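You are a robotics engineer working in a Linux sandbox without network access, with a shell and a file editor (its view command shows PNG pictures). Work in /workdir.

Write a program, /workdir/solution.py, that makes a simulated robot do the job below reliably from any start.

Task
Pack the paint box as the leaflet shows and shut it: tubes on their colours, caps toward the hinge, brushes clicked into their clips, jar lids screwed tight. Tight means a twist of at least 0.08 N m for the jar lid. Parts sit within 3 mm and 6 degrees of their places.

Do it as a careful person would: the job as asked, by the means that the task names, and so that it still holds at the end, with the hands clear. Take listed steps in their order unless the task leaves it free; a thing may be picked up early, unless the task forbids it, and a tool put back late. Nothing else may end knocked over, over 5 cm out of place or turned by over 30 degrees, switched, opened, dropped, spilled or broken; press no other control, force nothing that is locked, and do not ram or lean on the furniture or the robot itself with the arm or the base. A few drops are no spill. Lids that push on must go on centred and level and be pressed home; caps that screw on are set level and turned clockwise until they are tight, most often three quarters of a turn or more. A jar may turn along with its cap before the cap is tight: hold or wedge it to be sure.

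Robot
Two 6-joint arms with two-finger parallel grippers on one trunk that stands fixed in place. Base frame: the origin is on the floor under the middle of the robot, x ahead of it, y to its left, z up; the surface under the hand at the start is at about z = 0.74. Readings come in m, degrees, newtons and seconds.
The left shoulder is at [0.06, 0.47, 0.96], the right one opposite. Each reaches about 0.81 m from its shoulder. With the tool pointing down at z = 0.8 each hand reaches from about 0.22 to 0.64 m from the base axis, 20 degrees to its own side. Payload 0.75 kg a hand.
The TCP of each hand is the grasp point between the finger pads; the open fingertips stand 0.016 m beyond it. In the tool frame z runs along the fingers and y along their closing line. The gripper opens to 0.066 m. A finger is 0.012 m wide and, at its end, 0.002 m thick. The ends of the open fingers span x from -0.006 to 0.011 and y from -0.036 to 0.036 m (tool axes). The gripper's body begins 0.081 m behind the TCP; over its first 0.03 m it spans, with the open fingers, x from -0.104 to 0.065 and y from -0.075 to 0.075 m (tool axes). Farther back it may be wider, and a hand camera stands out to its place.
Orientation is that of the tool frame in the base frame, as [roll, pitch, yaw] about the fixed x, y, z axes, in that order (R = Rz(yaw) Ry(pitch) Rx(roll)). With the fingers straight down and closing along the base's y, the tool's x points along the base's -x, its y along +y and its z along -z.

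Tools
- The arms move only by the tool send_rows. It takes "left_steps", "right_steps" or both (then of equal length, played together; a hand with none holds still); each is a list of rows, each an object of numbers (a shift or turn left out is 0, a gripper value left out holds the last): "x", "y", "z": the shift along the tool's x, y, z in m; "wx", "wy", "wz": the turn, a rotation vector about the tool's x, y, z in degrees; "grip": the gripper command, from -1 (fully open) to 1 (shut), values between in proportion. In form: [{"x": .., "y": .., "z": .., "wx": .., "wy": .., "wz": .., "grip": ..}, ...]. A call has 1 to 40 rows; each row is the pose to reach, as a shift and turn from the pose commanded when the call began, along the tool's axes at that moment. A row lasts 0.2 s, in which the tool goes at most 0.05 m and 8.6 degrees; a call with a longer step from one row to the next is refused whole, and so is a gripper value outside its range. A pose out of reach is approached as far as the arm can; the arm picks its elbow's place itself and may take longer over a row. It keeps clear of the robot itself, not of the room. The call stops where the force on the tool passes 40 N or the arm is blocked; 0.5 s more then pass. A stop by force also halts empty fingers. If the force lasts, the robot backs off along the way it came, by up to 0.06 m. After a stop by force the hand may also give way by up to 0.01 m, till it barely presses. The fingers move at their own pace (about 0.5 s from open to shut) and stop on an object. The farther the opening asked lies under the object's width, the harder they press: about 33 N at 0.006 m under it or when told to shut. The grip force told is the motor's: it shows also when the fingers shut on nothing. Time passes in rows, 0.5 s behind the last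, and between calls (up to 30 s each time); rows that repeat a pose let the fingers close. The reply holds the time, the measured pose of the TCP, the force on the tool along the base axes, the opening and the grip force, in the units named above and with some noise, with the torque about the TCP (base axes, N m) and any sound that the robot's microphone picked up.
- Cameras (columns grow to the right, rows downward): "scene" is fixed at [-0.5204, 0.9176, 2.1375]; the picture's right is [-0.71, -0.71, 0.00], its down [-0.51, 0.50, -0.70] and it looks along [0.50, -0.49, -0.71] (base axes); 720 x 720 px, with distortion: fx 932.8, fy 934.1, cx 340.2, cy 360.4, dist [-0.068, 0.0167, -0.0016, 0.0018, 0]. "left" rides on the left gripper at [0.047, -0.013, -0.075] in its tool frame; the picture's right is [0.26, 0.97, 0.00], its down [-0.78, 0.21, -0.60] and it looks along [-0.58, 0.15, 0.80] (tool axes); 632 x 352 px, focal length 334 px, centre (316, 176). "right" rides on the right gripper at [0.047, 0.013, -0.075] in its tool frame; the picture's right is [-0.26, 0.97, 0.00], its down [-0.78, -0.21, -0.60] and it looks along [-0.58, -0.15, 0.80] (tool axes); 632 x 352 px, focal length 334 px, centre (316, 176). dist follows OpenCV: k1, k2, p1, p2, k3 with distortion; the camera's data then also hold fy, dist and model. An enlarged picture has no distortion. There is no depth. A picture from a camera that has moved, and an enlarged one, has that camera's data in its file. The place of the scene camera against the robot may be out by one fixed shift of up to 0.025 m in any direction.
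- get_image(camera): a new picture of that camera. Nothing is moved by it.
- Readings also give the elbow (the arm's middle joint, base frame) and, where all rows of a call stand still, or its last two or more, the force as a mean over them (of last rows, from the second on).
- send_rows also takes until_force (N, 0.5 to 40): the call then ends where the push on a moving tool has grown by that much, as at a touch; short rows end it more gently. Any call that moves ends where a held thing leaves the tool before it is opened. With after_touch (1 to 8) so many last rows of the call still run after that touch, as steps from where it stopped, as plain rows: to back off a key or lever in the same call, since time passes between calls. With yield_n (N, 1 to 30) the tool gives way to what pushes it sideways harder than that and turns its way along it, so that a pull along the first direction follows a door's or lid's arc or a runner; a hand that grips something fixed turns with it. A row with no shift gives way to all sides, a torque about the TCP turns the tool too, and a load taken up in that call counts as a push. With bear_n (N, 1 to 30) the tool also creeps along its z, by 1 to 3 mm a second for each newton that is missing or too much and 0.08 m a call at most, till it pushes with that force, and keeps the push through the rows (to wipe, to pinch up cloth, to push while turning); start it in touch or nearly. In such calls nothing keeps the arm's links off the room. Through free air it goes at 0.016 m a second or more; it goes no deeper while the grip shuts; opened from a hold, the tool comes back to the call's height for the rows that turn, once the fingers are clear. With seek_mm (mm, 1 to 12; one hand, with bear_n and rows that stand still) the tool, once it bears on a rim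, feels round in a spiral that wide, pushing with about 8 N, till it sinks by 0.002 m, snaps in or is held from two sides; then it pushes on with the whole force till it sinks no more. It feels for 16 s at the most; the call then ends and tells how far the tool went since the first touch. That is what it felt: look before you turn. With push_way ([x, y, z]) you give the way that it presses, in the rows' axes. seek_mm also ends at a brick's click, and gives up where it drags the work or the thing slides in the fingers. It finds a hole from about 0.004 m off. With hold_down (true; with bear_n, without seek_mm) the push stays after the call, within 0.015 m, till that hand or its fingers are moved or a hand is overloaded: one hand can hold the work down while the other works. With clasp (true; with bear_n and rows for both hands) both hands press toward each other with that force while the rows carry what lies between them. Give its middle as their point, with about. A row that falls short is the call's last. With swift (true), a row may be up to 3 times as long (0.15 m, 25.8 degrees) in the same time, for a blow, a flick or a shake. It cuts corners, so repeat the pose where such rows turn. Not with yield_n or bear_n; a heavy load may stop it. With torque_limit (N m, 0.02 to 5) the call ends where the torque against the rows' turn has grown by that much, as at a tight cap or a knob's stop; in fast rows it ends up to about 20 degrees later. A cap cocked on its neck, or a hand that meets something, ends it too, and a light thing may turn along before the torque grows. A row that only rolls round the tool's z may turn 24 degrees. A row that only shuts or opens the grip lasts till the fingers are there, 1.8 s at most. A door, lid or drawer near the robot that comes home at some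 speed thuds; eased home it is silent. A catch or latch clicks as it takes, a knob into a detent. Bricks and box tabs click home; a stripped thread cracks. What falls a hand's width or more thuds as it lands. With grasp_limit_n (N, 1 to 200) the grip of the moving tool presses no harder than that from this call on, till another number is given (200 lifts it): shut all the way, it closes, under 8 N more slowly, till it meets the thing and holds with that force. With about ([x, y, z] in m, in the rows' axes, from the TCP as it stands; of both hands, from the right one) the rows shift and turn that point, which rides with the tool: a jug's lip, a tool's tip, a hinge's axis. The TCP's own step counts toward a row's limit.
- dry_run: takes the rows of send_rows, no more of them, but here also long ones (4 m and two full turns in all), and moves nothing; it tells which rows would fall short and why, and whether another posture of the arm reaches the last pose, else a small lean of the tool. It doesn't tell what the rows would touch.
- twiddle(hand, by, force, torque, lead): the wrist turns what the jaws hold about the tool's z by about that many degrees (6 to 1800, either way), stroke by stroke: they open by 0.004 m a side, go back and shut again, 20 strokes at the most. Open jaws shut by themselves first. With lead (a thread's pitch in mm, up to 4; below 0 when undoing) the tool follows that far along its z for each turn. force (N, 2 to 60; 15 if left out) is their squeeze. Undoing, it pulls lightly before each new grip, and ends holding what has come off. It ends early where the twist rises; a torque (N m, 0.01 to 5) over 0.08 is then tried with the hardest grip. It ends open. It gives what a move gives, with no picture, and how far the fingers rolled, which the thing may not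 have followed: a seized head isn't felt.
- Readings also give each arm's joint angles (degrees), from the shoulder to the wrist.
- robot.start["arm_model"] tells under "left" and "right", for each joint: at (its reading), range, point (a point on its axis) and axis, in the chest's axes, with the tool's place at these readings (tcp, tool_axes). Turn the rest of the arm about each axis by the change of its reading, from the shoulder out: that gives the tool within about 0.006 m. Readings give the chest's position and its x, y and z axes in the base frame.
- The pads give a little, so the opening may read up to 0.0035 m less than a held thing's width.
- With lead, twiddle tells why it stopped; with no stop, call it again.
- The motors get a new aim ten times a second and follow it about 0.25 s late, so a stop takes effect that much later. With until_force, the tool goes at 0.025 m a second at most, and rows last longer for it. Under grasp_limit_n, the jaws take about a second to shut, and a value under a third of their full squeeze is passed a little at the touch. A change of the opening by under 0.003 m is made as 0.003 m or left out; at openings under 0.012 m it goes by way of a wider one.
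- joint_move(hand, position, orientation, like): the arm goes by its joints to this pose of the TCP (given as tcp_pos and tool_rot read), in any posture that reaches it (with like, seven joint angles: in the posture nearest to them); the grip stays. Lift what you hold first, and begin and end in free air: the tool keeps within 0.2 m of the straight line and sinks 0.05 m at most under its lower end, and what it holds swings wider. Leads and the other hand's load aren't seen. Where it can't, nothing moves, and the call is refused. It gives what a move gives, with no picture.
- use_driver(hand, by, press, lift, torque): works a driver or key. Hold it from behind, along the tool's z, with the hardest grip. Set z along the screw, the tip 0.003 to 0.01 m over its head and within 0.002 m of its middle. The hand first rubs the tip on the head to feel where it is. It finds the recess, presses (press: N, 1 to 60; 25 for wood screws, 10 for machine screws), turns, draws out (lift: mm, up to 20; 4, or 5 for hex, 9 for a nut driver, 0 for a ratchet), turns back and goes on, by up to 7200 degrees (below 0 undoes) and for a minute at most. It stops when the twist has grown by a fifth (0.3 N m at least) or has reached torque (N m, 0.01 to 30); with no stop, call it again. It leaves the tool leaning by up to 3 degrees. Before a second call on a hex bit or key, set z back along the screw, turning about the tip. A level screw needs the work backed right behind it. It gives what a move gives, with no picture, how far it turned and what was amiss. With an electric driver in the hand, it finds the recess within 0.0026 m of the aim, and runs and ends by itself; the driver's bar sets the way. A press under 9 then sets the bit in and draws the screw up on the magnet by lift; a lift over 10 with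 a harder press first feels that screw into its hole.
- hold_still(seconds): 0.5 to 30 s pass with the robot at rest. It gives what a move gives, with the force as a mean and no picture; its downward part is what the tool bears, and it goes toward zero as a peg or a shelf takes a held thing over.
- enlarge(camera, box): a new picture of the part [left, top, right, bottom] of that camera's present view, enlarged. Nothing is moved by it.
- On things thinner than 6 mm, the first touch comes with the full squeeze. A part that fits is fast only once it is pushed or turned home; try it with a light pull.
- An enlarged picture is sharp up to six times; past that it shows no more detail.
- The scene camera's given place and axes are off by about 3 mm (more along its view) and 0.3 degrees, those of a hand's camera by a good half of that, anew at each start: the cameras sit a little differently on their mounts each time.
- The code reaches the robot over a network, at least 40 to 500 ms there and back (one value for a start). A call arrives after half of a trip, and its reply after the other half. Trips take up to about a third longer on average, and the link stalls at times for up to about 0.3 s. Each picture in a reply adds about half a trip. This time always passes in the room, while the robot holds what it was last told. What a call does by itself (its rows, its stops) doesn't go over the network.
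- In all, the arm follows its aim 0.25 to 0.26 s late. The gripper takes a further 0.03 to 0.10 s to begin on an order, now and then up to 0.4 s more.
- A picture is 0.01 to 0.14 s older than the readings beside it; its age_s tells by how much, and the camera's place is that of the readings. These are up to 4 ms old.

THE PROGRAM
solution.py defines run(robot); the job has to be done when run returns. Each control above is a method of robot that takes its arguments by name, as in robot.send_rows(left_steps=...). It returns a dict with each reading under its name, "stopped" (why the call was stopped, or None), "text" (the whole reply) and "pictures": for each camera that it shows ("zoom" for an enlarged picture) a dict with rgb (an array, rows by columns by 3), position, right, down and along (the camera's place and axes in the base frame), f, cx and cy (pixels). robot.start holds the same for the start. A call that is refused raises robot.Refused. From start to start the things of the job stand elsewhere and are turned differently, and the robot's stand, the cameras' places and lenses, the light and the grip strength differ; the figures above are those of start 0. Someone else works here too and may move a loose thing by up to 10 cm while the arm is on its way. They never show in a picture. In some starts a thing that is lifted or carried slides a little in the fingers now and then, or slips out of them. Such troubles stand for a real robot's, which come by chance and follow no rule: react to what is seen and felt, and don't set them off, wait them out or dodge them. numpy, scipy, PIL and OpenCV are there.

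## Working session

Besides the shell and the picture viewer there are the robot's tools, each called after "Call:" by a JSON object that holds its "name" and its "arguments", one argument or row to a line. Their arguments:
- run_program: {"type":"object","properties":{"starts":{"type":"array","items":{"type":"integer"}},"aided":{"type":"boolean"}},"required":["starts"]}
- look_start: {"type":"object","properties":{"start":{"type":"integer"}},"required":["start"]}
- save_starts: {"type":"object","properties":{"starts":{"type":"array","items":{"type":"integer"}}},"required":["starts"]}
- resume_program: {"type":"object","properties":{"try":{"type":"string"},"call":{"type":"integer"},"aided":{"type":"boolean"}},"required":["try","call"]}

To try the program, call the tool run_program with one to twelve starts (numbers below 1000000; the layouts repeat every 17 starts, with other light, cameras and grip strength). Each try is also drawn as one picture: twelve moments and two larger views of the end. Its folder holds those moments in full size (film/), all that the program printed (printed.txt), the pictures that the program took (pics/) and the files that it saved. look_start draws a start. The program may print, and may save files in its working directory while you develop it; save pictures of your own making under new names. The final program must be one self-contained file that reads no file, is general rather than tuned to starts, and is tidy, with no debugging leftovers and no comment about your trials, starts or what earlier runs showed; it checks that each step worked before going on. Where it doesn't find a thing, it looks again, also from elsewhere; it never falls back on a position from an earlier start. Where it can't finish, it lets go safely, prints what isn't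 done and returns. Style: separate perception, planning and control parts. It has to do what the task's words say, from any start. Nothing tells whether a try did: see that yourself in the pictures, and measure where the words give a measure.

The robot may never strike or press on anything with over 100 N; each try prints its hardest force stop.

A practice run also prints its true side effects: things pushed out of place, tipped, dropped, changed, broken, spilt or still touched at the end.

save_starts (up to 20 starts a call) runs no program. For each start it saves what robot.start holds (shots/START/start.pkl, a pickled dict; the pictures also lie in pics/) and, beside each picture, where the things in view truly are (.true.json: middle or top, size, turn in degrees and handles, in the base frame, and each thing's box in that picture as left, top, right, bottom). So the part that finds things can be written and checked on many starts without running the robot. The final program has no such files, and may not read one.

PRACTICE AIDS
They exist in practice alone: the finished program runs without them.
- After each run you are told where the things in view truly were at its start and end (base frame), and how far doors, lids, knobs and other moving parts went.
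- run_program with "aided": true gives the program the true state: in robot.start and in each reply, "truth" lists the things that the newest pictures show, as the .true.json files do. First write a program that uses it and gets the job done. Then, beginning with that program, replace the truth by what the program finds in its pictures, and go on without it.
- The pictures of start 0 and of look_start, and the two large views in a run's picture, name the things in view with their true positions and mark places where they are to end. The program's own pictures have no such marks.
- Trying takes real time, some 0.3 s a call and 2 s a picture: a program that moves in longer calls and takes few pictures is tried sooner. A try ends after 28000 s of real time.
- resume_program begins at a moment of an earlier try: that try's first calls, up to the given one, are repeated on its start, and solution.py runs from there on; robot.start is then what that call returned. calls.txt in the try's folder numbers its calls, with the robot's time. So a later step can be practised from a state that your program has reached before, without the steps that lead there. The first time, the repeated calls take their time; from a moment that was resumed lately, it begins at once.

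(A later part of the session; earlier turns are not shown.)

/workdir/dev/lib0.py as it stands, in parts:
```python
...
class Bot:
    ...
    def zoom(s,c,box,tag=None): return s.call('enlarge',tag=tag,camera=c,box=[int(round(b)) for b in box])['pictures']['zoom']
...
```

Call:
{"name": "resume_program", "arguments": {
  "try": "056_start90",
  "call": 1
}}

```text
start 90: the program ran to its end; ended at 531 s after 242 calls; force stops 0; side effects: none; picture: runs/057_start90/film.png
truly, at the start (base frame, m): paint box middle [0.577, 0.017, 0.758], turned 1.0 degrees; white paint tube middle [0.412, 0.216, 0.749], turned 100.0 degrees; yellow paint tube middle [0.282, 0.181, 0.749], turned 171.0 degrees; orange paint tube middle [0.572, 0.386, 0.749], turned 87.0 degrees; red paint tube middle [0.369, 0.29, 0.749], turned -59.0 degrees; purple paint tube middle [0.481, 0.502, 0.749], turned 37.0 degrees; blue paint tube middle [0.573, 0.249, 0.749], turned -110.0 degrees; green paint tube middle [0.373, 0.39, 0.749], turned -52.0 degrees; wax jar middle [0.353, -0.377, 0.758], turned 18.0 degrees; wax jar middle [0.514, -0.483, 0.758], turned 159.0 degrees; tack tin middle [0.539, -0.358, 0.759], turned 46.0 degrees; red paint brush middle [0.369, -0.254, 0.756], turned -6.0 degrees; blue paint brush middle [0.376, -0.187, 0.756], turned -6.0 degrees; black paint brush middle [0.373, -0.221, 0.757], turned -6.0 degrees; jar lid middle [0.44, -0.521, 0.745], turned 172.0 degrees; jar lid middle [0.519, -0.285, 0.745], turned -13.0 degrees
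truly, at the end (base frame, m): paint box middle [0.364, 0.047, 0.758], turned -89.0 degrees; white paint tube middle [0.321, 0.171, 0.757], turned -89.0 degrees; yellow paint tube middle [0.321, 0.138, 0.757], turned -89.0 degrees; orange paint tube middle [0.324, 0.106, 0.757], turned -88.0 degrees; red paint tube middle [0.322, 0.072, 0.757], turned -89.0 degrees; purple paint tube middle [0.481, 0.502, 0.749], turned 37.0 degrees; blue paint tube middle [0.573, 0.249, 0.749], turned -110.0 degrees; green paint tube middle [0.373, 0.39, 0.749], turned -52.0 degrees; wax jar middle [0.353, -0.377, 0.758], turned 18.0 degrees; wax jar middle [0.514, -0.483, 0.758], turned 159.0 degrees; tack tin middle [0.539, -0.358, 0.759], turned 46.0 degrees; red paint brush middle [0.369, -0.254, 0.756], turned -6.0 degrees; blue paint brush middle [0.376, -0.187, 0.756], turned -6.0 degrees; black paint brush middle [0.373, -0.221, 0.757], turned -6.0 degrees; jar lid middle [0.44, -0.521, 0.745], turned 172.0 degrees; jar lid middle [0.519, -0.285, 0.745], turned -13.0 degrees
Trying anew: stopped in row 7 (left hand): the held thing left the tool; the commanded pose is now the measured one.
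Trying anew: the yellow tube lies otherwise than planned.
Not done: the purple tube is not in its place; the blue tube is not in its place; the green tube is not in its place; the red brush is not in its place; the blue brush is not in its place; the black brush is not in its place; the tin is not in its place; the jar is not in its place; the jar is not in its place; the lid is not in its place; the lid is not in its place; a jar lid is not tight; a jar lid is not tight; the box is not shut.
```

```bash
cd /workdir; cp tmp/final.py solution.py; grep -n "^TWIST, PATIENCE" solution.py; tail -6 solution.py; python3 dev/lint.py
```

```text
2389:TWIST, PATIENCE = 0.15, 7200.0

def run(robot):
    packer = Packer(robot)
    undone = packer.do_job()
    packer.stand_down()
    print("Not done: " + "; ".join(undone) + "." if undone else "The paint box is packed and shut.")
lines 3102 long [] trailing []
unused []
undefined set()
files []
```

Call:
{"name": "run_program", "arguments": {
  "starts": [97,98,99,100,101,102,103,104,105,106,107,108]
}}

```text
start 97: the program ran to its end; ended at 1563 s after 682 calls; force stops 0; side effects: none; picture: runs/058_start97/film.png
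truly, at the start (base frame, m): paint box middle [0.365, 0.074, 0.758], turned -88.0 degrees; white paint tube middle [0.475, 0.276, 0.749], turned 85.0 degrees; yellow paint tube middle [0.418, 0.38, 0.749], turned 34.0 degrees; red paint tube middle [0.273, 0.345, 0.749], turned 79.0 degrees; purple paint tube middle [0.316, 0.284, 0.749], turned 91.0 degrees; blue paint tube middle [0.37, 0.542, 0.749], turned 99.0 degrees; green paint tube middle [0.27, 0.489, 0.749], turned 177.0 degrees; wax jar middle [0.538, -0.27, 0.758], turned -81.0 degrees; wax jar middle [0.32, -0.278, 0.758], turned -111.0 degrees; tack tin middle [0.412, -0.335, 0.759], turned 166.0 degrees; red paint brush middle [0.397, -0.199, 0.756], turned 9.0 degrees; blue paint brush middle [0.386, -0.133, 0.756], turned 9.0 degrees; black paint brush middle [0.392, -0.166, 0.757], turned 9.0 degrees; jar lid middle [0.285, -0.334, 0.745], turned 3.0 degrees; jar lid middle [0.241, -0.255, 0.745], turned 28.0 degrees; paint box lid middle [0.534, 0.082, 0.879], turned to 105.0 degrees (shut 0.0, open 105.0)
truly, at the end (base frame, m): paint box middle [0.364, 0.074, 0.758], turned -87.0 degrees; white paint tube middle [0.317, 0.196, 0.757], turned -86.0 degrees; yellow paint tube middle [0.319, 0.164, 0.757], turned -87.0 degrees; orange paint tube middle [0.321, 0.13, 0.757], turned -86.0 degrees; red paint tube middle [0.322, 0.097, 0.757], turned -87.0 degrees; purple paint tube middle [0.323, 0.064, 0.757], turned -86.0 degrees; blue paint tube middle [0.325, 0.033, 0.757], turned -88.0 degrees; green paint tube middle [0.328, -0.001, 0.757], turned -87.0 degrees; wax jar middle [0.367, -0.043, 0.766], turned -87.0 degrees; wax jar middle [0.314, -0.045, 0.766], turned -177.0 degrees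; red paint brush middle [0.399, 0.103, 0.765], turned -87.0 degrees; blue paint brush middle [0.426, 0.104, 0.766], turned -87.0 degrees; black paint brush middle [0.453, 0.105, 0.766], turned -87.0 degrees; jar lid middle [0.367, -0.043, 0.782], turned -84.0 degrees; jar lid middle [0.314, -0.045, 0.782], turned -58.0 degrees
truly, parts that move: paint box lid turns from 0 (shut) to 105 (open) degrees: 105 at the start, 105 to 105 on the way, 105 at the end
Trying anew: the green tube is not where it was.
The paint box is packed and shut.

start 98: the program ran to its end; ended at 1409 s after 718 calls; force stops 0; side effects: none; picture: runs/058_start98/film.png
truly, at the start (base frame, m): paint box middle [0.413, 0.006, 0.758], turned -89.0 degrees; white paint tube middle [0.367, 0.29, 0.749], turned 102.0 degrees; yellow paint tube middle [0.272, 0.49, 0.749], turned -59.0 degrees; orange paint tube middle [0.504, 0.395, 0.749], turned 123.0 degrees; red paint tube middle [0.265, 0.23, 0.749], turned -160.0 degrees; purple paint tube middle [0.398, 0.429, 0.749], turned -14.0 degrees; blue paint tube middle [0.62, 0.219, 0.749], turned 68.0 degrees; green paint tube middle [0.24, 0.051, 0.749], turned -6.0 degrees; wax jar middle [0.55, -0.387, 0.758], turned -94.0 degrees; wax jar middle [0.556, -0.242, 0.758], turned 142.0 degrees; tack tin middle [0.23, -0.218, 0.759], turned 148.0 degrees; red paint brush middle [0.38, -0.29, 0.756], turned -4.0 degrees; blue paint brush middle [0.384, -0.223, 0.756], turned -4.0 degrees; black paint brush middle [0.382, -0.257, 0.757], turned -4.0 degrees; jar lid middle [0.237, -0.3, 0.745], turned -121.0 degrees; jar lid middle [0.455, -0.535, 0.745], turned 85.0 degrees
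truly, at the end (base frame, m): paint box middle [0.345, 0.001, 0.758], turned -92.0 degrees; white paint tube middle [0.308, 0.127, 0.757], turned -91.0 degrees; yellow paint tube middle [0.307, 0.094, 0.757], turned -92.0 degrees; orange paint tube middle [0.306, 0.061, 0.757], turned -92.0 degrees; red paint tube middle [0.304, 0.028, 0.757], turned -92.0 degrees; purple paint tube middle [0.305, -0.005, 0.757], turned -92.0 degrees; blue paint tube middle [0.304, -0.037, 0.757], turned -91.0 degrees; red paint brush middle [0.383, 0.027, 0.765], turned -92.0 degrees; blue paint brush middle [0.41, 0.027, 0.766], turned -91.0 degrees; black paint brush middle [0.437, 0.026, 0.766], turned -92.0 degrees; leaflet middle [0.73, -0.467, 0.873], turned -98.0 degrees
Trying anew: the tin is not where it was.
Trying anew: the tin is not where it was.
Trying anew: the tin is not where it was.
Trying anew: the tin is not where it was.
The paint box is packed and shut.

start 99: the program ran to its end; ended at 1812 s after 912 calls; force stops 0; side effects: none; picture: runs/058_start99/film.png
truly, at the start (base frame, m): paint box middle [0.523, 0.049, 0.758], turned 9.0 degrees; white paint tube middle [0.433, 0.314, 0.749], turned -47.0 degrees; yellow paint tube middle [0.421, 0.417, 0.749], turned -62.0 degrees; orange paint tube middle [0.548, 0.412, 0.749], turned -2.0 degrees; red paint tube middle [0.318, 0.266, 0.749], turned -91.0 degrees; purple paint tube middle [0.322, 0.394, 0.749], turned -7.0 degrees; blue paint tube middle [0.576, 0.258, 0.749], turned 48.0 degrees; green paint tube middle [0.508, 0.536, 0.749], turned -74.0 degrees; wax jar middle [0.265, -0.326, 0.758], turned 134.0 degrees; wax jar middle [0.655, -0.219, 0.758], turned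 136.0 degrees; tack tin middle [0.634, -0.145, 0.759], turned 87.0 degrees; red paint brush middle [0.456, -0.217, 0.756], turned 11.0 degrees; blue paint brush middle [0.443, -0.151, 0.756], turned 11.0 degrees; black paint brush middle [0.45, -0.184, 0.757], turned 11.0 degrees; jar lid middle [0.327, -0.327, 0.745], turned 62.0 degrees; jar lid middle [0.276, -0.207, 0.745], turned 174.0 degrees
truly, at the end (base frame, m): paint box middle [0.349, 0.065, 0.758], turned -85.0 degrees
Trying anew: the yellow tube is not where it was.
Trying anew: stopped in row 8 (left hand): the held thing left the tool; the commanded pose is now the measured one.
Trying anew: the purple tube lies otherwise than planned.
Trying anew: stopped in row 30 (left hand): the held thing left the tool; the commanded pose is now the measured one.
Trying anew: the purple tube is not where it was.
Trying anew: the purple tube lies otherwise than planned.
The paint box is packed and shut.

start 100: the program ran to its end; ended at 1430 s after 769 calls; force stops 0; side effects: none; picture: runs/058_start100/film.png
truly, at the start (base frame, m): paint box middle [0.44, 0.064, 0.758], turned -98.0 degrees; white paint tube middle [0.274, 0.561, 0.749], turned 100.0 degrees; yellow paint tube middle [0.485, 0.294, 0.749], turned -119.0 degrees; orange paint tube middle [0.59, 0.442, 0.749], turned -125.0 degrees; red paint tube middle [0.251, 0.013, 0.749], turned 175.0 degrees; purple paint tube middle [0.459, 0.507, 0.749], turned 158.0 degrees; blue paint tube middle [0.381, 0.379, 0.749], turned -10.0 degrees; green paint tube middle [0.269, 0.38, 0.749], turned 62.0 degrees; wax jar middle [0.416, -0.326, 0.758], turned 147.0 degrees; wax jar middle [0.244, -0.26, 0.758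], turned 27.0 degrees; tack tin middle [0.552, -0.393, 0.759], turned -65.0 degrees; red paint brush middle [0.462, -0.242, 0.756], turned -13.0 degrees; blue paint brush middle [0.477, -0.177, 0.756], turned -13.0 degrees; black paint brush middle [0.469, -0.209, 0.757], turned -13.0 degrees; jar lid middle [0.503, -0.324, 0.745], turned -30.0 degrees; jar lid middle [0.372, -0.192, 0.745], turned -61.0 degrees
truly, at the end (base frame, m): paint box middle [0.357, 0.046, 0.758], turned -89.0 degrees; white paint tube middle [0.315, 0.171, 0.757], turned -88.0 degrees; yellow paint tube middle [0.315, 0.138, 0.757], turned -88.0 degrees; orange paint tube middle [0.317, 0.106, 0.757], turned -89.0 degrees; red paint tube middle [0.317, 0.07, 0.757], turned -90.0 degrees; purple paint tube middle [0.319, 0.039, 0.757], turned -89.0 degrees; blue paint tube middle [0.317, 0.004, 0.757], turned -89.0 degrees; green paint tube middle [0.32, -0.028, 0.757], turned -89.0 degrees; wax jar middle [0.356, -0.071, 0.766], turned 89.0 degrees; wax jar middle [0.303, -0.072, 0.766], turned -90.0 degrees; red paint brush middle [0.394, 0.074, 0.765], turned -89.0 degrees; blue paint brush middle [0.421, 0.074, 0.766], turned -89.0 degrees; black paint brush middle [0.448, 0.075, 0.766], turned -89.0 degrees; jar lid middle [0.303, -0.072, 0.782], turned -119.0 degrees; jar lid middle [0.356, -0.071, 0.782], turned -151.0 degrees
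truly, parts that move: paint box lid turns from 0 (shut) to 105 (open) degrees: 105 at the start, 105 to 105 on the way, 105 at the end
The paint box is packed and shut.

start 101: the program ran to its end; ended at 1457 s after 786 calls; force stops 0; side effects: none; picture: runs/058_start101/film.png
truly, at the start (base frame, m): paint box middle [0.407, -0.025, 0.758], turned 178.0 degrees; white paint tube middle [0.292, 0.309, 0.749], turned 78.0 degrees; yellow paint tube middle [0.262, 0.241, 0.749], turned -84.0 degrees; orange paint tube middle [0.453, 0.308, 0.749], turned -80.0 degrees; red paint tube middle [0.269, 0.164, 0.749], turned 131.0 degrees; purple paint tube middle [0.277, 0.414, 0.749], turned 43.0 degrees; blue paint tube middle [0.413, 0.19, 0.749], turned 9.0 degrees; green paint tube middle [0.601, 0.396, 0.749], turned -58.0 degrees; wax jar middle [0.255, -0.36, 0.758], turned -21.0 degrees; wax jar middle [0.487, -0.33, 0.758], turned 17.0 degrees; tack tin middle [0.518, -0.505, 0.759], turned 7.0 degrees; red paint brush middle [0.352, -0.277, 0.756], turned 4.0 degrees; blue paint brush middle [0.347, -0.21, 0.756], turned 4.0 degrees; black paint brush middle [0.349, -0.244, 0.757], turned 4.0 degrees; jar lid middle [0.257, -0.533, 0.745], turned 153.0 degrees; jar lid middle [0.348, -0.454, 0.745], turned 29.0 degrees
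truly, at the end (base frame, m): paint box middle [0.348, 0.045, 0.758], turned -88.0 degrees; white paint tube middle [0.304, 0.169, 0.757], turned -88.0 degrees; yellow paint tube middle [0.305, 0.136, 0.757], turned -88.0 degrees; orange paint tube middle [0.305, 0.102, 0.757], turned -88.0 degrees; red paint tube middle [0.306, 0.07, 0.757], turned -88.0 degrees; purple paint tube middle [0.309, 0.038, 0.757], turned -88.0 degrees; blue paint tube middle [0.309, 0.003, 0.757], turned -89.0 degrees; green paint tube middle [0.31, -0.03, 0.757], turned -89.0 degrees; wax jar middle [0.295, -0.074, 0.766], turned -90.0 degrees; red paint brush middle [0.384, 0.073, 0.765], turned -88.0 degrees; blue paint brush middle [0.411, 0.074, 0.766], turned -88.0 degrees; black paint brush middle [0.438, 0.075, 0.766], turned -88.0 degrees
truly, parts that move: paint box lid turns from 0 (shut) to 105 (open) degrees: 105 at the start, 105 to 105 on the way, 105 at the end
Trying anew: the green tube lies otherwise than planned.
Trying anew: the green tube lies otherwise than planned.
Trying anew: the green tube lies otherwise than planned.
Trying anew: the green tube lies otherwise than planned.
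Trying anew: the green tube lies otherwise than planned.
Trying anew: the green tube lies otherwise than planned.
Trying anew: the green tube lies otherwise than planned.
Trying anew: the tin is not where it was.
The paint box is packed and shut.

start 102: the program ran to its end; ended at 1353 s after 724 calls; force stops 0; side effects: none; picture: runs/058_start102/film.png
truly, at the start (base frame, m): paint box middle [0.456, 0.005, 0.758], turned -85.0 degrees; white paint tube middle [0.344, 0.23, 0.749], turned -82.0 degrees; yellow paint tube middle [0.417, 0.464, 0.749], turned -140.0 degrees; orange paint tube middle [0.328, 0.295, 0.749], turned -104.0 degrees; red paint tube middle [0.486, 0.217, 0.749], turned 64.0 degrees; purple paint tube middle [0.286, 0.435, 0.749], turned -111.0 degrees; blue paint tube middle [0.657, 0.185, 0.749], turned -137.0 degrees; green paint tube middle [0.656, 0.316, 0.749], turned 27.0 degrees; wax jar middle [0.578, -0.452, 0.758], turned 82.0 degrees; wax jar middle [0.283, -0.132, 0.758], turned 108.0 degrees; tack tin middle [0.275, -0.285, 0.759], turned -4.0 degrees; red paint brush middle [0.435, -0.259, 0.756], turned 0.0 degrees; blue paint brush middle [0.435, -0.192, 0.756], turned 0.0 degrees; black paint brush middle [0.435, -0.225, 0.757], turned 0.0 degrees; jar lid middle [0.592, -0.242, 0.745], turned -50.0 degrees; jar lid middle [0.398, -0.336, 0.745], turned 125.0 degrees
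truly, at the end (base frame, m): paint box middle [0.356, 0.003, 0.758], turned -88.0 degrees; white paint tube middle [0.312, 0.126, 0.757], turned -88.0 degrees; yellow paint tube middle [0.313, 0.094, 0.757], turned -87.0 degrees; orange paint tube middle [0.312, 0.061, 0.757], turned -88.0 degrees; red paint tube middle [0.314, 0.029, 0.757], turned -87.0 degrees; purple paint tube middle [0.316, -0.006, 0.757], turned -88.0 degrees; blue paint tube middle [0.316, -0.039, 0.757], turned -87.0 degrees; green paint tube middle [0.319, -0.071, 0.757], turned -88.0 degrees; wax jar middle [0.305, -0.116, 0.766], turned 2.0 degrees; red paint brush middle [0.392, 0.032, 0.765], turned -88.0 degrees; blue paint brush middle [0.419, 0.033, 0.766], turned -88.0 degrees; black paint brush middle [0.446, 0.034, 0.766], turned -88.0 degrees
truly, parts that move: paint box lid turns from 0 (shut) to 105 (open) degrees: 105 at the start, 105 to 105 on the way, 105 at the end
The paint box is packed and shut.

start 103: the program ran to its end; ended at 1543 s after 820 calls; force stops 0; side effects: none; picture: runs/058_start103/film.png
truly, at the start (base frame, m): paint box middle [0.458, -0.034, 0.758], turned -91.0 degrees; white paint tube middle [0.454, 0.2, 0.749], turned 114.0 degrees; yellow paint tube middle [0.374, 0.326, 0.749], turned -65.0 degrees; orange paint tube middle [0.65, 0.211, 0.749], turned -82.0 degrees; red paint tube middle [0.31, 0.173, 0.749], turned 110.0 degrees; purple paint tube middle [0.266, 0.345, 0.749], turned -173.0 degrees; blue paint tube middle [0.565, 0.317, 0.749], turned 6.0 degrees; green paint tube middle [0.413, 0.438, 0.749], turned 150.0 degrees; wax jar middle [0.521, -0.436, 0.758], turned -165.0 degrees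; wax jar middle [0.636, -0.438, 0.758], turned -164.0 degrees; tack tin middle [0.628, -0.278, 0.759], turned 94.0 degrees; red paint brush middle [0.359, -0.293, 0.756], turned 2.0 degrees; blue paint brush middle [0.357, -0.226, 0.756], turned 2.0 degrees; black paint brush middle [0.358, -0.26, 0.757], turned 2.0 degrees; jar lid middle [0.57, -0.34, 0.745], turned -37.0 degrees; jar lid middle [0.385, -0.472, 0.745], turned -45.0 degrees
truly, at the end (base frame, m): paint box middle [0.357, 0.003, 0.758], turned -91.0 degrees; white paint tube middle [0.319, 0.127, 0.757], turned -92.0 degrees; yellow paint tube middle [0.319, 0.096, 0.757], turned -90.0 degrees; orange paint tube middle [0.318, 0.062, 0.757], turned -90.0 degrees; red paint tube middle [0.318, 0.03, 0.757], turned -90.0 degrees; purple paint tube middle [0.316, -0.005, 0.757], turned -91.0 degrees; blue paint tube middle [0.316, -0.037, 0.757], turned -90.0 degrees; green paint tube middle [0.316, -0.071, 0.757], turned -92.0 degrees; wax jar middle [0.353, -0.115, 0.766], turned 89.0 degrees; wax jar middle [0.3, -0.114, 0.766], turned 88.0 degrees; tack tin middle [0.422, -0.115, 0.767], turned 90.0 degrees; red paint brush middle [0.394, 0.029, 0.765], turned -91.0 degrees; blue paint brush middle [0.421, 0.029, 0.766], turned -91.0 degrees; black paint brush middle [0.448, 0.029, 0.766], turned -90.0 degrees; jar lid middle [0.3, -0.114, 0.782], turned -133.0 degrees; jar lid middle [0.353, -0.115, 0.782], turned -177.0 degrees
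Trying anew: a finger has met something.
Trying anew: a finger has met something.
Trying anew: stopped in row 11 (right hand): the held thing left the tool; the commanded pose is now the measured one.
The paint box is packed and shut.

start 104: the program ran to its end; ended at 1666 s after 810 calls; force stops 0; side effects: none; picture: runs/058_start104/film.png
truly, at the start (base frame, m): paint box middle [0.492, 0.014, 0.758], turned -91.0 degrees; white paint tube middle [0.585, 0.222, 0.749], turned -119.0 degrees; yellow paint tube middle [0.324, 0.115, 0.749], turned 4.0 degrees; orange paint tube middle [0.686, 0.346, 0.749], turned 108.0 degrees; red paint tube middle [0.382, 0.478, 0.749], turned 142.0 degrees; purple paint tube middle [0.483, 0.471, 0.749], turned 180.0 degrees; blue paint tube middle [0.537, 0.325, 0.749], turned -44.0 degrees; green paint tube middle [0.373, 0.323, 0.749], turned -7.0 degrees; wax jar middle [0.442, -0.361, 0.758], turned -59.0 degrees; wax jar middle [0.434, -0.492, 0.758], turned -81.0 degrees; tack tin middle [0.574, -0.333, 0.759], turned -95.0 degrees; red paint brush middle [0.546, -0.252, 0.756], turned -1.0 degrees; blue paint brush middle [0.548, -0.185, 0.756], turned -1.0 degrees; black paint brush middle [0.547, -0.219, 0.757], turned -1.0 degrees; jar lid middle [0.432, -0.43, 0.745], turned 159.0 degrees; jar lid middle [0.51, -0.51, 0.745], turned 77.0 degrees
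truly, at the end (base frame, m): paint box middle [0.377, 0.051, 0.758], turned -90.0 degrees; white paint tube middle [0.336, 0.175, 0.757], turned -89.0 degrees; yellow paint tube middle [0.336, 0.143, 0.757], turned -90.0 degrees; orange paint tube middle [0.337, 0.11, 0.757], turned -89.0 degrees; red paint tube middle [0.336, 0.077, 0.757], turned -90.0 degrees; purple paint tube middle [0.336, 0.044, 0.757], turned -90.0 degrees; blue paint tube middle [0.338, 0.011, 0.757], turned -90.0 degrees; green paint tube middle [0.336, -0.023, 0.757], turned -90.0 degrees; red paint brush middle [0.414, 0.078, 0.765], turned -90.0 degrees; blue paint brush middle [0.441, 0.078, 0.766], turned -90.0 degrees; black paint brush middle [0.468, 0.078, 0.766], turned -90.0 degrees
Trying anew: the orange tube lies otherwise than planned.
Trying anew: the purple tube lies otherwise than planned.
Trying anew: the jar has turned in the fingers.
The paint box is packed and shut.

start 105: the program ran to its end; ended at 1384 s after 780 calls; force stops 0; side effects: none; picture: runs/058_start105/film.png
truly, at the start (base frame, m): paint box middle [0.561, -0.004, 0.758], turned -173.0 degrees; white paint tube middle [0.458, 0.234, 0.749], turned 89.0 degrees; yellow paint tube middle [0.554, 0.323, 0.749], turned -40.0 degrees; orange paint tube middle [0.596, 0.493, 0.749], turned -97.0 degrees; red paint tube middle [0.314, -0.095, 0.749], turned 165.0 degrees; purple paint tube middle [0.41, 0.369, 0.749], turned 103.0 degrees; blue paint tube middle [0.308, 0.095, 0.749], turned -151.0 degrees; green paint tube middle [0.331, 0.276, 0.749], turned -134.0 degrees; wax jar middle [0.485, -0.438, 0.758], turned -57.0 degrees; wax jar middle [0.549, -0.436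, 0.758], turned 127.0 degrees; tack tin middle [0.293, -0.447, 0.759], turned -173.0 degrees; red paint brush middle [0.422, -0.303, 0.756], turned 8.0 degrees; blue paint brush middle [0.413, -0.236, 0.756], turned 8.0 degrees; black paint brush middle [0.418, -0.269, 0.757], turned 8.0 degrees; jar lid middle [0.585, -0.326, 0.745], turned 90.0 degrees; jar lid middle [0.266, -0.325, 0.745], turned -40.0 degrees
truly, at the end (base frame, m): paint box middle [0.364, 0.037, 0.758], turned -90.0 degrees; white paint tube middle [0.324, 0.162, 0.757], turned -90.0 degrees; yellow paint tube middle [0.323, 0.129, 0.757], turned -90.0 degrees; orange paint tube middle [0.323, 0.096, 0.757], turned -90.0 degrees; red paint tube middle [0.324, 0.063, 0.757], turned -89.0 degrees; purple paint tube middle [0.324, 0.03, 0.757], turned -90.0 degrees; blue paint tube middle [0.326, -0.002, 0.757], turned -90.0 degrees; green paint tube middle [0.322, -0.037, 0.757], turned -90.0 degrees; red paint brush middle [0.401, 0.064, 0.765], turned -90.0 degrees; blue paint brush middle [0.428, 0.064, 0.766], turned -90.0 degrees; black paint brush middle [0.455, 0.064, 0.766], turned -90.0 degrees
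Trying anew: the hand has missed the yellow tube.
The paint box is packed and shut.

start 106: the program ran to its end; ended at 1295 s after 713 calls; force stops 0; side effects: none; picture: runs/058_start106/film.png
truly, at the start (base frame, m): paint box middle [0.488, -0.078, 0.758], turned -82.0 degrees; white paint tube middle [0.229, -0.098, 0.749], turned -180.0 degrees; yellow paint tube middle [0.599, 0.217, 0.749], turned 34.0 degrees; orange paint tube middle [0.359, 0.414, 0.749], turned 138.0 degrees; red paint tube middle [0.511, 0.308, 0.749], turned 72.0 degrees; purple paint tube middle [0.31, 0.299, 0.749], turned 10.0 degrees; blue paint tube middle [0.437, 0.246, 0.749], turned -96.0 degrees; green paint tube middle [0.311, 0.205, 0.749], turned 107.0 degrees; wax jar middle [0.275, -0.215, 0.758], turned -126.0 degrees; wax jar middle [0.332, -0.528, 0.758], turned 18.0 degrees; tack tin middle [0.532, -0.324, 0.759], turned -134.0 degrees; red paint brush middle [0.364, -0.364, 0.756], turned -11.0 degrees; blue paint brush middle [0.376, -0.298, 0.756], turned -11.0 degrees; black paint brush middle [0.37, -0.331, 0.757], turned -11.0 degrees; jar lid middle [0.393, -0.443, 0.745], turned 143.0 degrees; jar lid middle [0.327, -0.457, 0.745], turned 82.0 degrees
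truly, at the end (base frame, m): paint box middle [0.351, -0.002, 0.758], turned -92.0 degrees; white paint tube middle [0.313, 0.123, 0.757], turned -91.0 degrees; yellow paint tube middle [0.312, 0.091, 0.757], turned -91.0 degrees; orange paint tube middle [0.313, 0.059, 0.757], turned -91.0 degrees; red paint tube middle [0.312, 0.025, 0.757], turned -92.0 degrees; purple paint tube middle [0.31, -0.008, 0.757], turned -92.0 degrees; blue paint tube middle [0.312, -0.042, 0.757], turned -92.0 degrees; red paint brush middle [0.388, 0.024, 0.765], turned -92.0 degrees; blue paint brush middle [0.415, 0.023, 0.766], turned -91.0 degrees; brush rest middle [0.37, -0.331, 0.748], turned -101.0 degrees
The paint box is packed and shut.

start 107: the program ran to its end; ended at 1518 s after 755 calls; force stops 0; side effects: none; picture: runs/058_start107/film.png
truly, at the start (base frame, m): paint box middle [0.577, 0.017, 0.758], turned 1.0 degrees; white paint tube middle [0.412, 0.216, 0.749], turned 100.0 degrees; yellow paint tube middle [0.282, 0.181, 0.749], turned 171.0 degrees; orange paint tube middle [0.572, 0.387, 0.749], turned 87.0 degrees; red paint tube middle [0.369, 0.29, 0.749], turned -59.0 degrees; purple paint tube middle [0.48, 0.502, 0.749], turned 37.0 degrees; blue paint tube middle [0.573, 0.249, 0.749], turned -110.0 degrees; green paint tube middle [0.372, 0.391, 0.749], turned -52.0 degrees; wax jar middle [0.354, -0.377, 0.758], turned 18.0 degrees; wax jar middle [0.514, -0.482, 0.758], turned 159.0 degrees; tack tin middle [0.539, -0.358, 0.759], turned 46.0 degrees; red paint brush middle [0.369, -0.254, 0.756], turned -6.0 degrees; blue paint brush middle [0.376, -0.187, 0.756], turned -6.0 degrees; black paint brush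 middle [0.373, -0.221, 0.757], turned -6.0 degrees; jar lid middle [0.44, -0.521, 0.745], turned 172.0 degrees; jar lid middle [0.519, -0.285, 0.745], turned -13.0 degrees
truly, at the end (base frame, m): paint box middle [0.363, 0.05, 0.758], turned -88.0 degrees; white paint tube middle [0.319, 0.173, 0.757], turned -88.0 degrees; yellow paint tube middle [0.319, 0.14, 0.757], turned -88.0 degrees; orange paint tube middle [0.321, 0.108, 0.757], turned -88.0 degrees; red paint tube middle [0.323, 0.075, 0.757], turned -88.0 degrees; purple paint tube middle [0.323, 0.042, 0.757], turned -88.0 degrees; blue paint tube middle [0.323, 0.009, 0.757], turned -89.0 degrees; green paint tube middle [0.326, -0.023, 0.757], turned -89.0 degrees; wax jar middle [0.363, -0.067, 0.766], turned -90.0 degrees; wax jar middle [0.31, -0.069, 0.766], turned 91.0 degrees; red paint brush middle [0.399, 0.078, 0.765], turned -88.0 degrees; blue paint brush middle [0.426, 0.079, 0.766], turned -88.0 degrees; black paint brush middle [0.453, 0.08, 0.766], turned -89.0 degrees; jar lid middle [0.31, -0.069, 0.782], turned 82.0 degrees; jar lid middle [0.363, -0.067, 0.782], turned -102.0 degrees
Trying anew: the tin is not where it was.
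The paint box is packed and shut.

start 108: the program ran to its end; ended at 1755 s after 965 calls; force stops 1, the hardest at 40 N; side effects: none; picture: runs/058_start108/film.png
truly, at the start (base frame, m): paint box middle [0.526, -0.043, 0.758], turned 91.0 degrees; white paint tube middle [0.485, 0.179, 0.749], turned 145.0 degrees; yellow paint tube middle [0.268, 0.076, 0.749], turned 176.0 degrees; orange paint tube middle [0.679, 0.295, 0.749], turned 105.0 degrees; red paint tube middle [0.317, 0.188, 0.749], turned 111.0 degrees; purple paint tube middle [0.406, 0.473, 0.749], turned 7.0 degrees; blue paint tube middle [0.492, 0.297, 0.749], turned -136.0 degrees; green paint tube middle [0.335, 0.346, 0.749], turned -71.0 degrees; wax jar middle [0.386, -0.562, 0.758], turned 105.0 degrees; wax jar middle [0.513, -0.474, 0.758], turned -96.0 degrees; tack tin middle [0.511, -0.403, 0.759], turned -52.0 degrees; red paint brush middle [0.515, -0.321, 0.756], turned -10.0 degrees; blue paint brush middle [0.526, -0.255, 0.756], turned -10.0 degrees; black paint brush middle [0.521, -0.288, 0.757], turned -10.0 degrees; jar lid middle [0.37, -0.348, 0.745], turned -89.0 degrees; paint box lid middle [0.357, -0.047, 0.879], turned to 105.0 degrees (shut 0.0, open 105.0)
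truly, at the end (base frame, m): paint box middle [0.356, 0.035, 0.758], turned -93.0 degrees; white paint tube middle [0.324, 0.163, 0.757], turned -91.0 degrees; yellow paint tube middle [0.321, 0.129, 0.757], turned -93.0 degrees; orange paint tube middle [0.319, 0.095, 0.757], turned -93.0 degrees; red paint tube middle [0.318, 0.063, 0.757], turned -93.0 degrees; purple paint tube middle [0.317, 0.031, 0.757], turned -93.0 degrees; blue paint tube middle [0.315, -0.002, 0.757], turned -93.0 degrees; green paint tube middle [0.312, -0.036, 0.757], turned -93.0 degrees; red paint brush middle [0.395, 0.06, 0.765], turned -93.0 degrees; blue paint brush middle [0.422, 0.059, 0.766], turned -93.0 degrees; black paint brush middle [0.449, 0.057, 0.766], turned -93.0 degrees
truly, parts that move: paint box lid turns from 0 (shut) to 105 (open) degrees: 105 at the start, 105 to 105 on the way, 105 at the end
Trying anew: stopped in row 8 (left hand): the held thing left the tool; the commanded pose is now the measured one.
Trying anew: stopped in row 1 (left hand): the force on the tool passed its limit at 40 N (the readings are from after the stop); the commanded pose is now the measured one.
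Trying anew: a finger has met something.
Trying anew: stopped in row 8 (left hand): the held thing left the tool; the commanded pose is now the measured one.
Trying anew: the orange tube lies otherwise than planned.
Trying anew: the orange tube lies otherwise than planned.
Trying anew: stopped in row 6 (left hand): the held thing left the tool; the commanded pose is now the measured one.
Trying anew: a finger has met something.
Trying anew: a finger has met something.
Trying anew: a finger has met something.
Trying anew: stopped in row 5 (left hand): the held thing left the tool; the commanded pose is now the measured one.
The paint box is packed and shut.
```

```bash
cd /workdir; rm -rf tmp/src_058; cp -r src tmp/src_058; ls -d runs/058*
```

```text
runs/058_start100
runs/058_start101
runs/058_start102
runs/058_start103
runs/058_start104
runs/058_start105
runs/058_start106
runs/058_start107
runs/058_start108
runs/058_start97
runs/058_start98
runs/058_start99
```

```bash
cd /workdir; cmp solution.py tmp/final.py && cmp solution.py runs/058_start97/solution.py && echo same; ls runs/058_start97/film; python3 - <<'EOF'
import cv2,glob,numpy as np
ims=[]
for s in range(97,109):
    im=cv2.imread(f'runs/058_start{s}/film.png'); im=im[600:1000,120:520].copy()
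    cv2.putText(im,str(s),(5,28),0,1,(0,255,255),2); ims.append(im)
cv2.imwrite('tmp/a.png',np.vstack([np.hstack(ims[k:k+4]) for k in (0,4,8)]))
ims=[]
for s in range(97,109):
    f=sorted(glob.glob(f'runs/058_start{s}/pics/*zoom.png'),key=lambda f:int(f.split('/')[-1].split('_')[0]))[-1]
    im=cv2.resize(cv2.imread(f),(380,380),interpolation=cv2.INTER_AREA); cv2.putText(im,str(s),(5,28),0,1,(0,255,255),2); ims.append(im)
cv2.imwrite('tmp/b.png',np.vstack([np.hstack(ims[k:k+4]) for k in (0,4,8)]))
EOF
```

```text
same
00_0s.png
01_56s.png
02_109s.png
03_202s.png
04_296s.png
05_410s.png
06_511s.png
07_701s.png
08_966s.png
09_1191s.png
10_1394s.png
11_1563s.png
```

View /workdir/tmp/b.png

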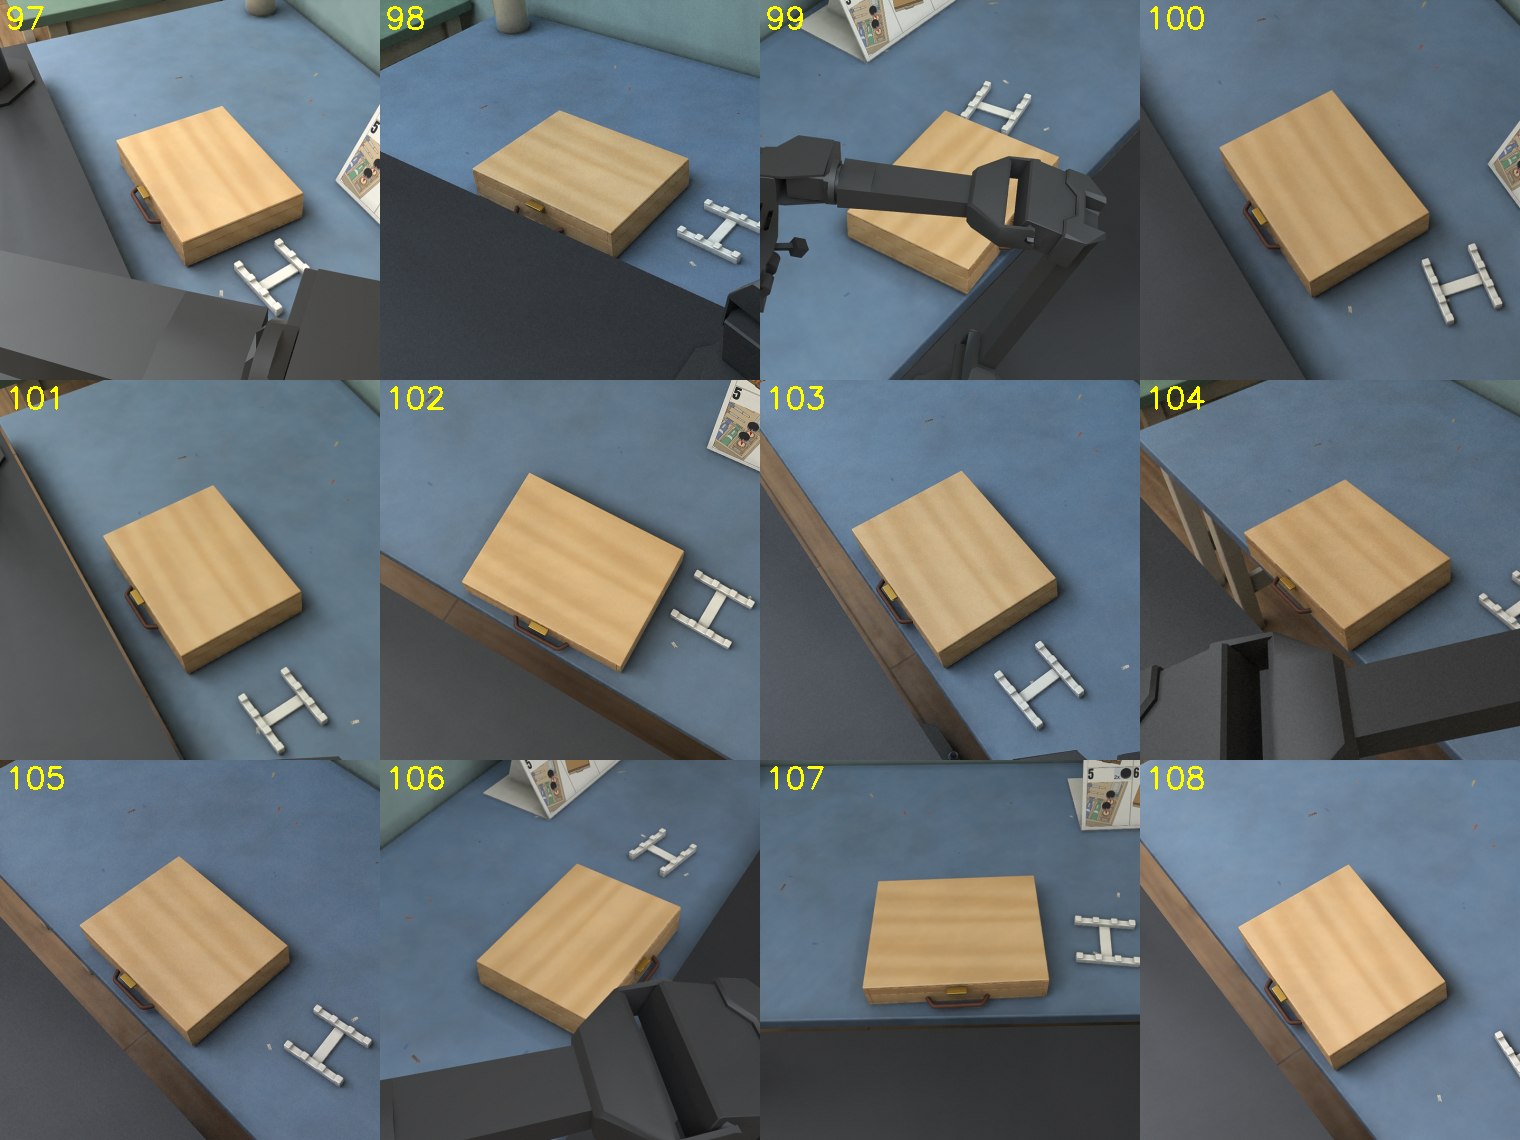

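View /workdir/tmp/a.png

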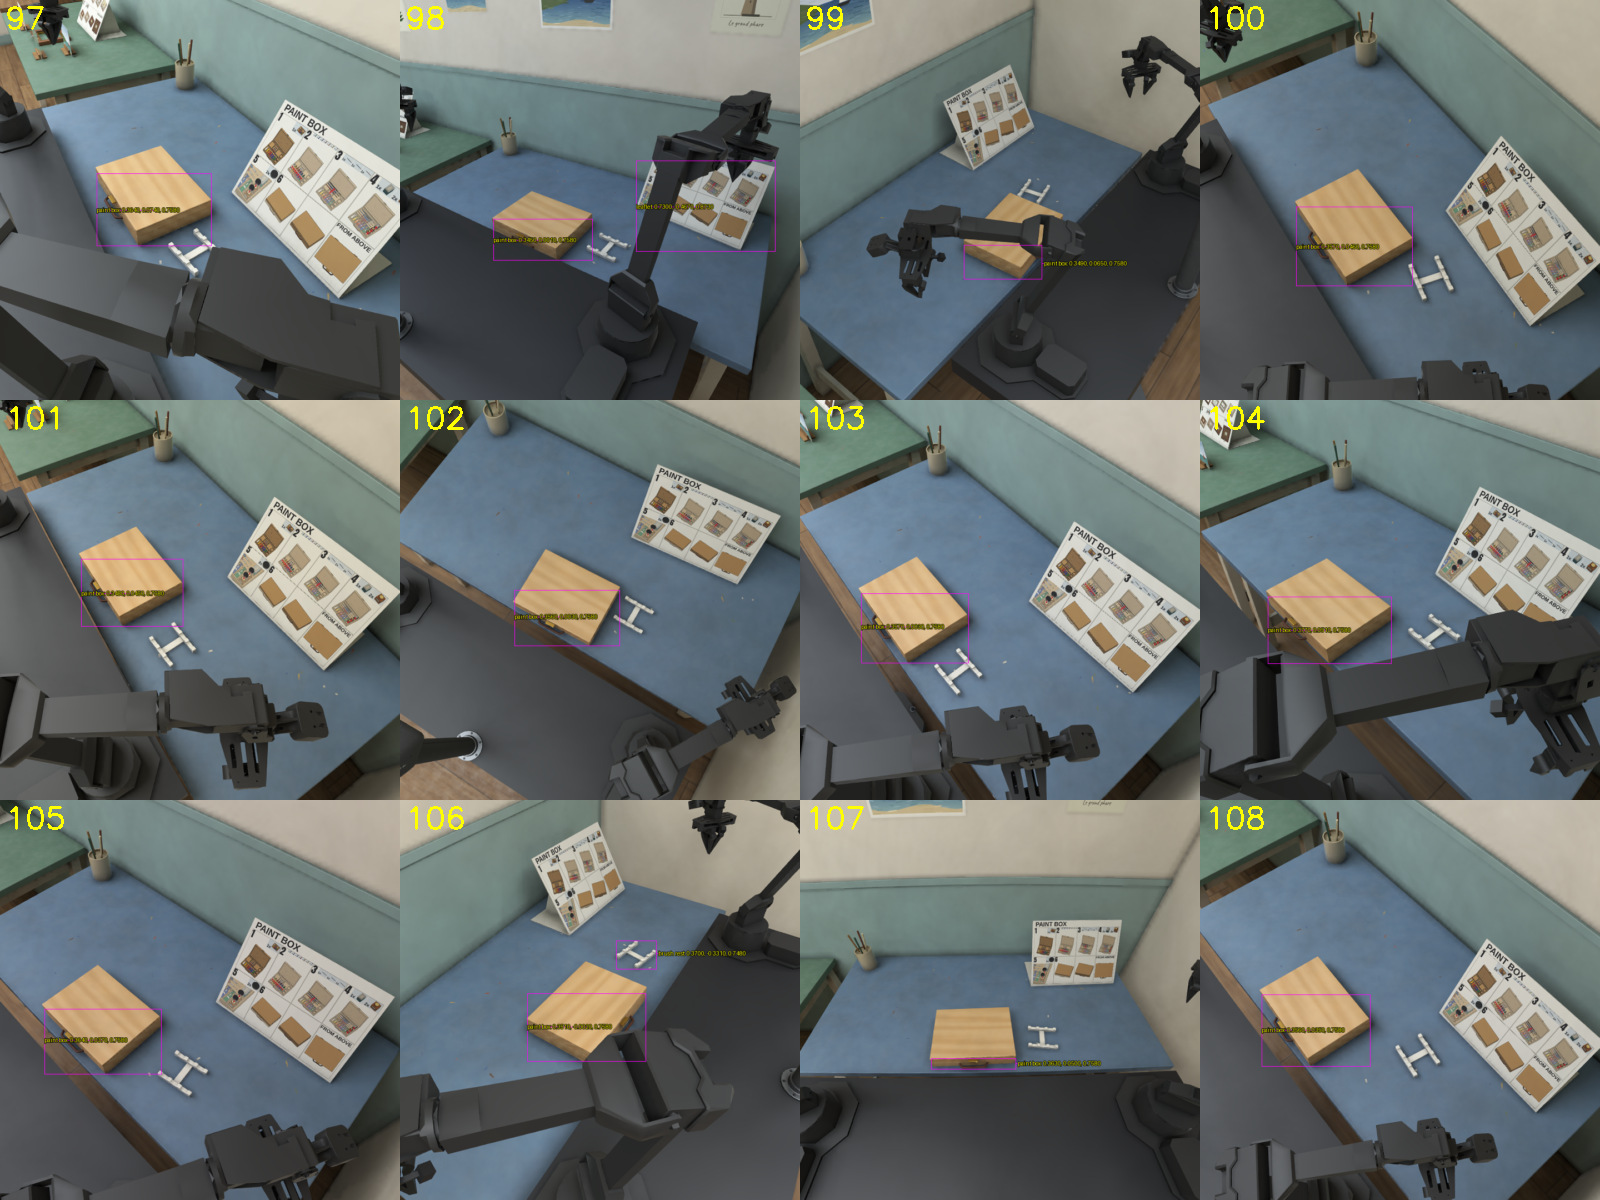

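```bash
cd /workdir; cmp solution.py tmp/final.py && echo same; ls runs | tail -15; ls runs/058_start97 runs/058_start97/pics | head -120; cat runs/058_start97/printed.txt | tail -30
```

```text
same
056_start95
056_start96
057_start90
058_start100
058_start101
058_start102
058_start103
058_start104
058_start105
058_start106
058_start107
058_start108
058_start97
058_start98
058_start99
runs/058_start97:
calls.txt
film
film.png
pics
printed.txt
solution.py

runs/058_start97/pics:
000_left.json
000_left.png
000_right.json
000_right.png
000_scene.json
000_scene.png
009_zoom.json
009_zoom.png
010_left.json
010_left.png
014_left.json
014_left.png
017_left.json
017_left.png
020_left.json
020_left.png
023_left.json
023_left.png
026_zoom.json
026_zoom.png
027_right.json
027_right.png
030_right.json
030_right.png
033_right.json
033_right.png
036_right.json
036_right.png
040_right.json
040_right.png
043_zoom.json
043_zoom.png
044_zoom.json
044_zoom.png
045_zoom.json
045_zoom.png
049_left.json
049_left.png
052_left.json
052_left.png
055_right.json
055_right.png
060_right.json
060_right.png
063_right.json
063_right.png
065_right.json
065_right.png
068_left.json
068_left.png
071_right.json
071_right.png
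074_left.json
074_left.png
077_left.json
077_left.png
083_zoom.json
083_zoom.png
084_left.json
084_left.png
087_left.json
087_left.png
096_left.json
096_left.png
098_left.json
098_left.png
101_left.json
101_left.png
103_left.json
103_left.png
108_zoom.json
108_zoom.png
110_left.json
110_left.png
113_left.json
113_left.png
122_left.json
122_left.png
124_left.json
124_left.png
127_left.json
127_left.png
135_zoom.json
135_zoom.png
136_left.json
136_left.png
141_left.json
141_left.png
148_left.json
148_left.png
152_left.json
152_left.png
155_left.json
155_left.png
163_zoom.json
163_zoom.png
164_left.json
164_left.png
168_left.json
168_left.png
177_left.json
177_left.png
181_left.json
181_left.png
183_left.json
183_left.png
188_zoom.json
188_zoom.png
189_left.json
189_left.png
194_left.json
Trying anew: the green tube is not where it was.
The paint box is packed and shut.
```

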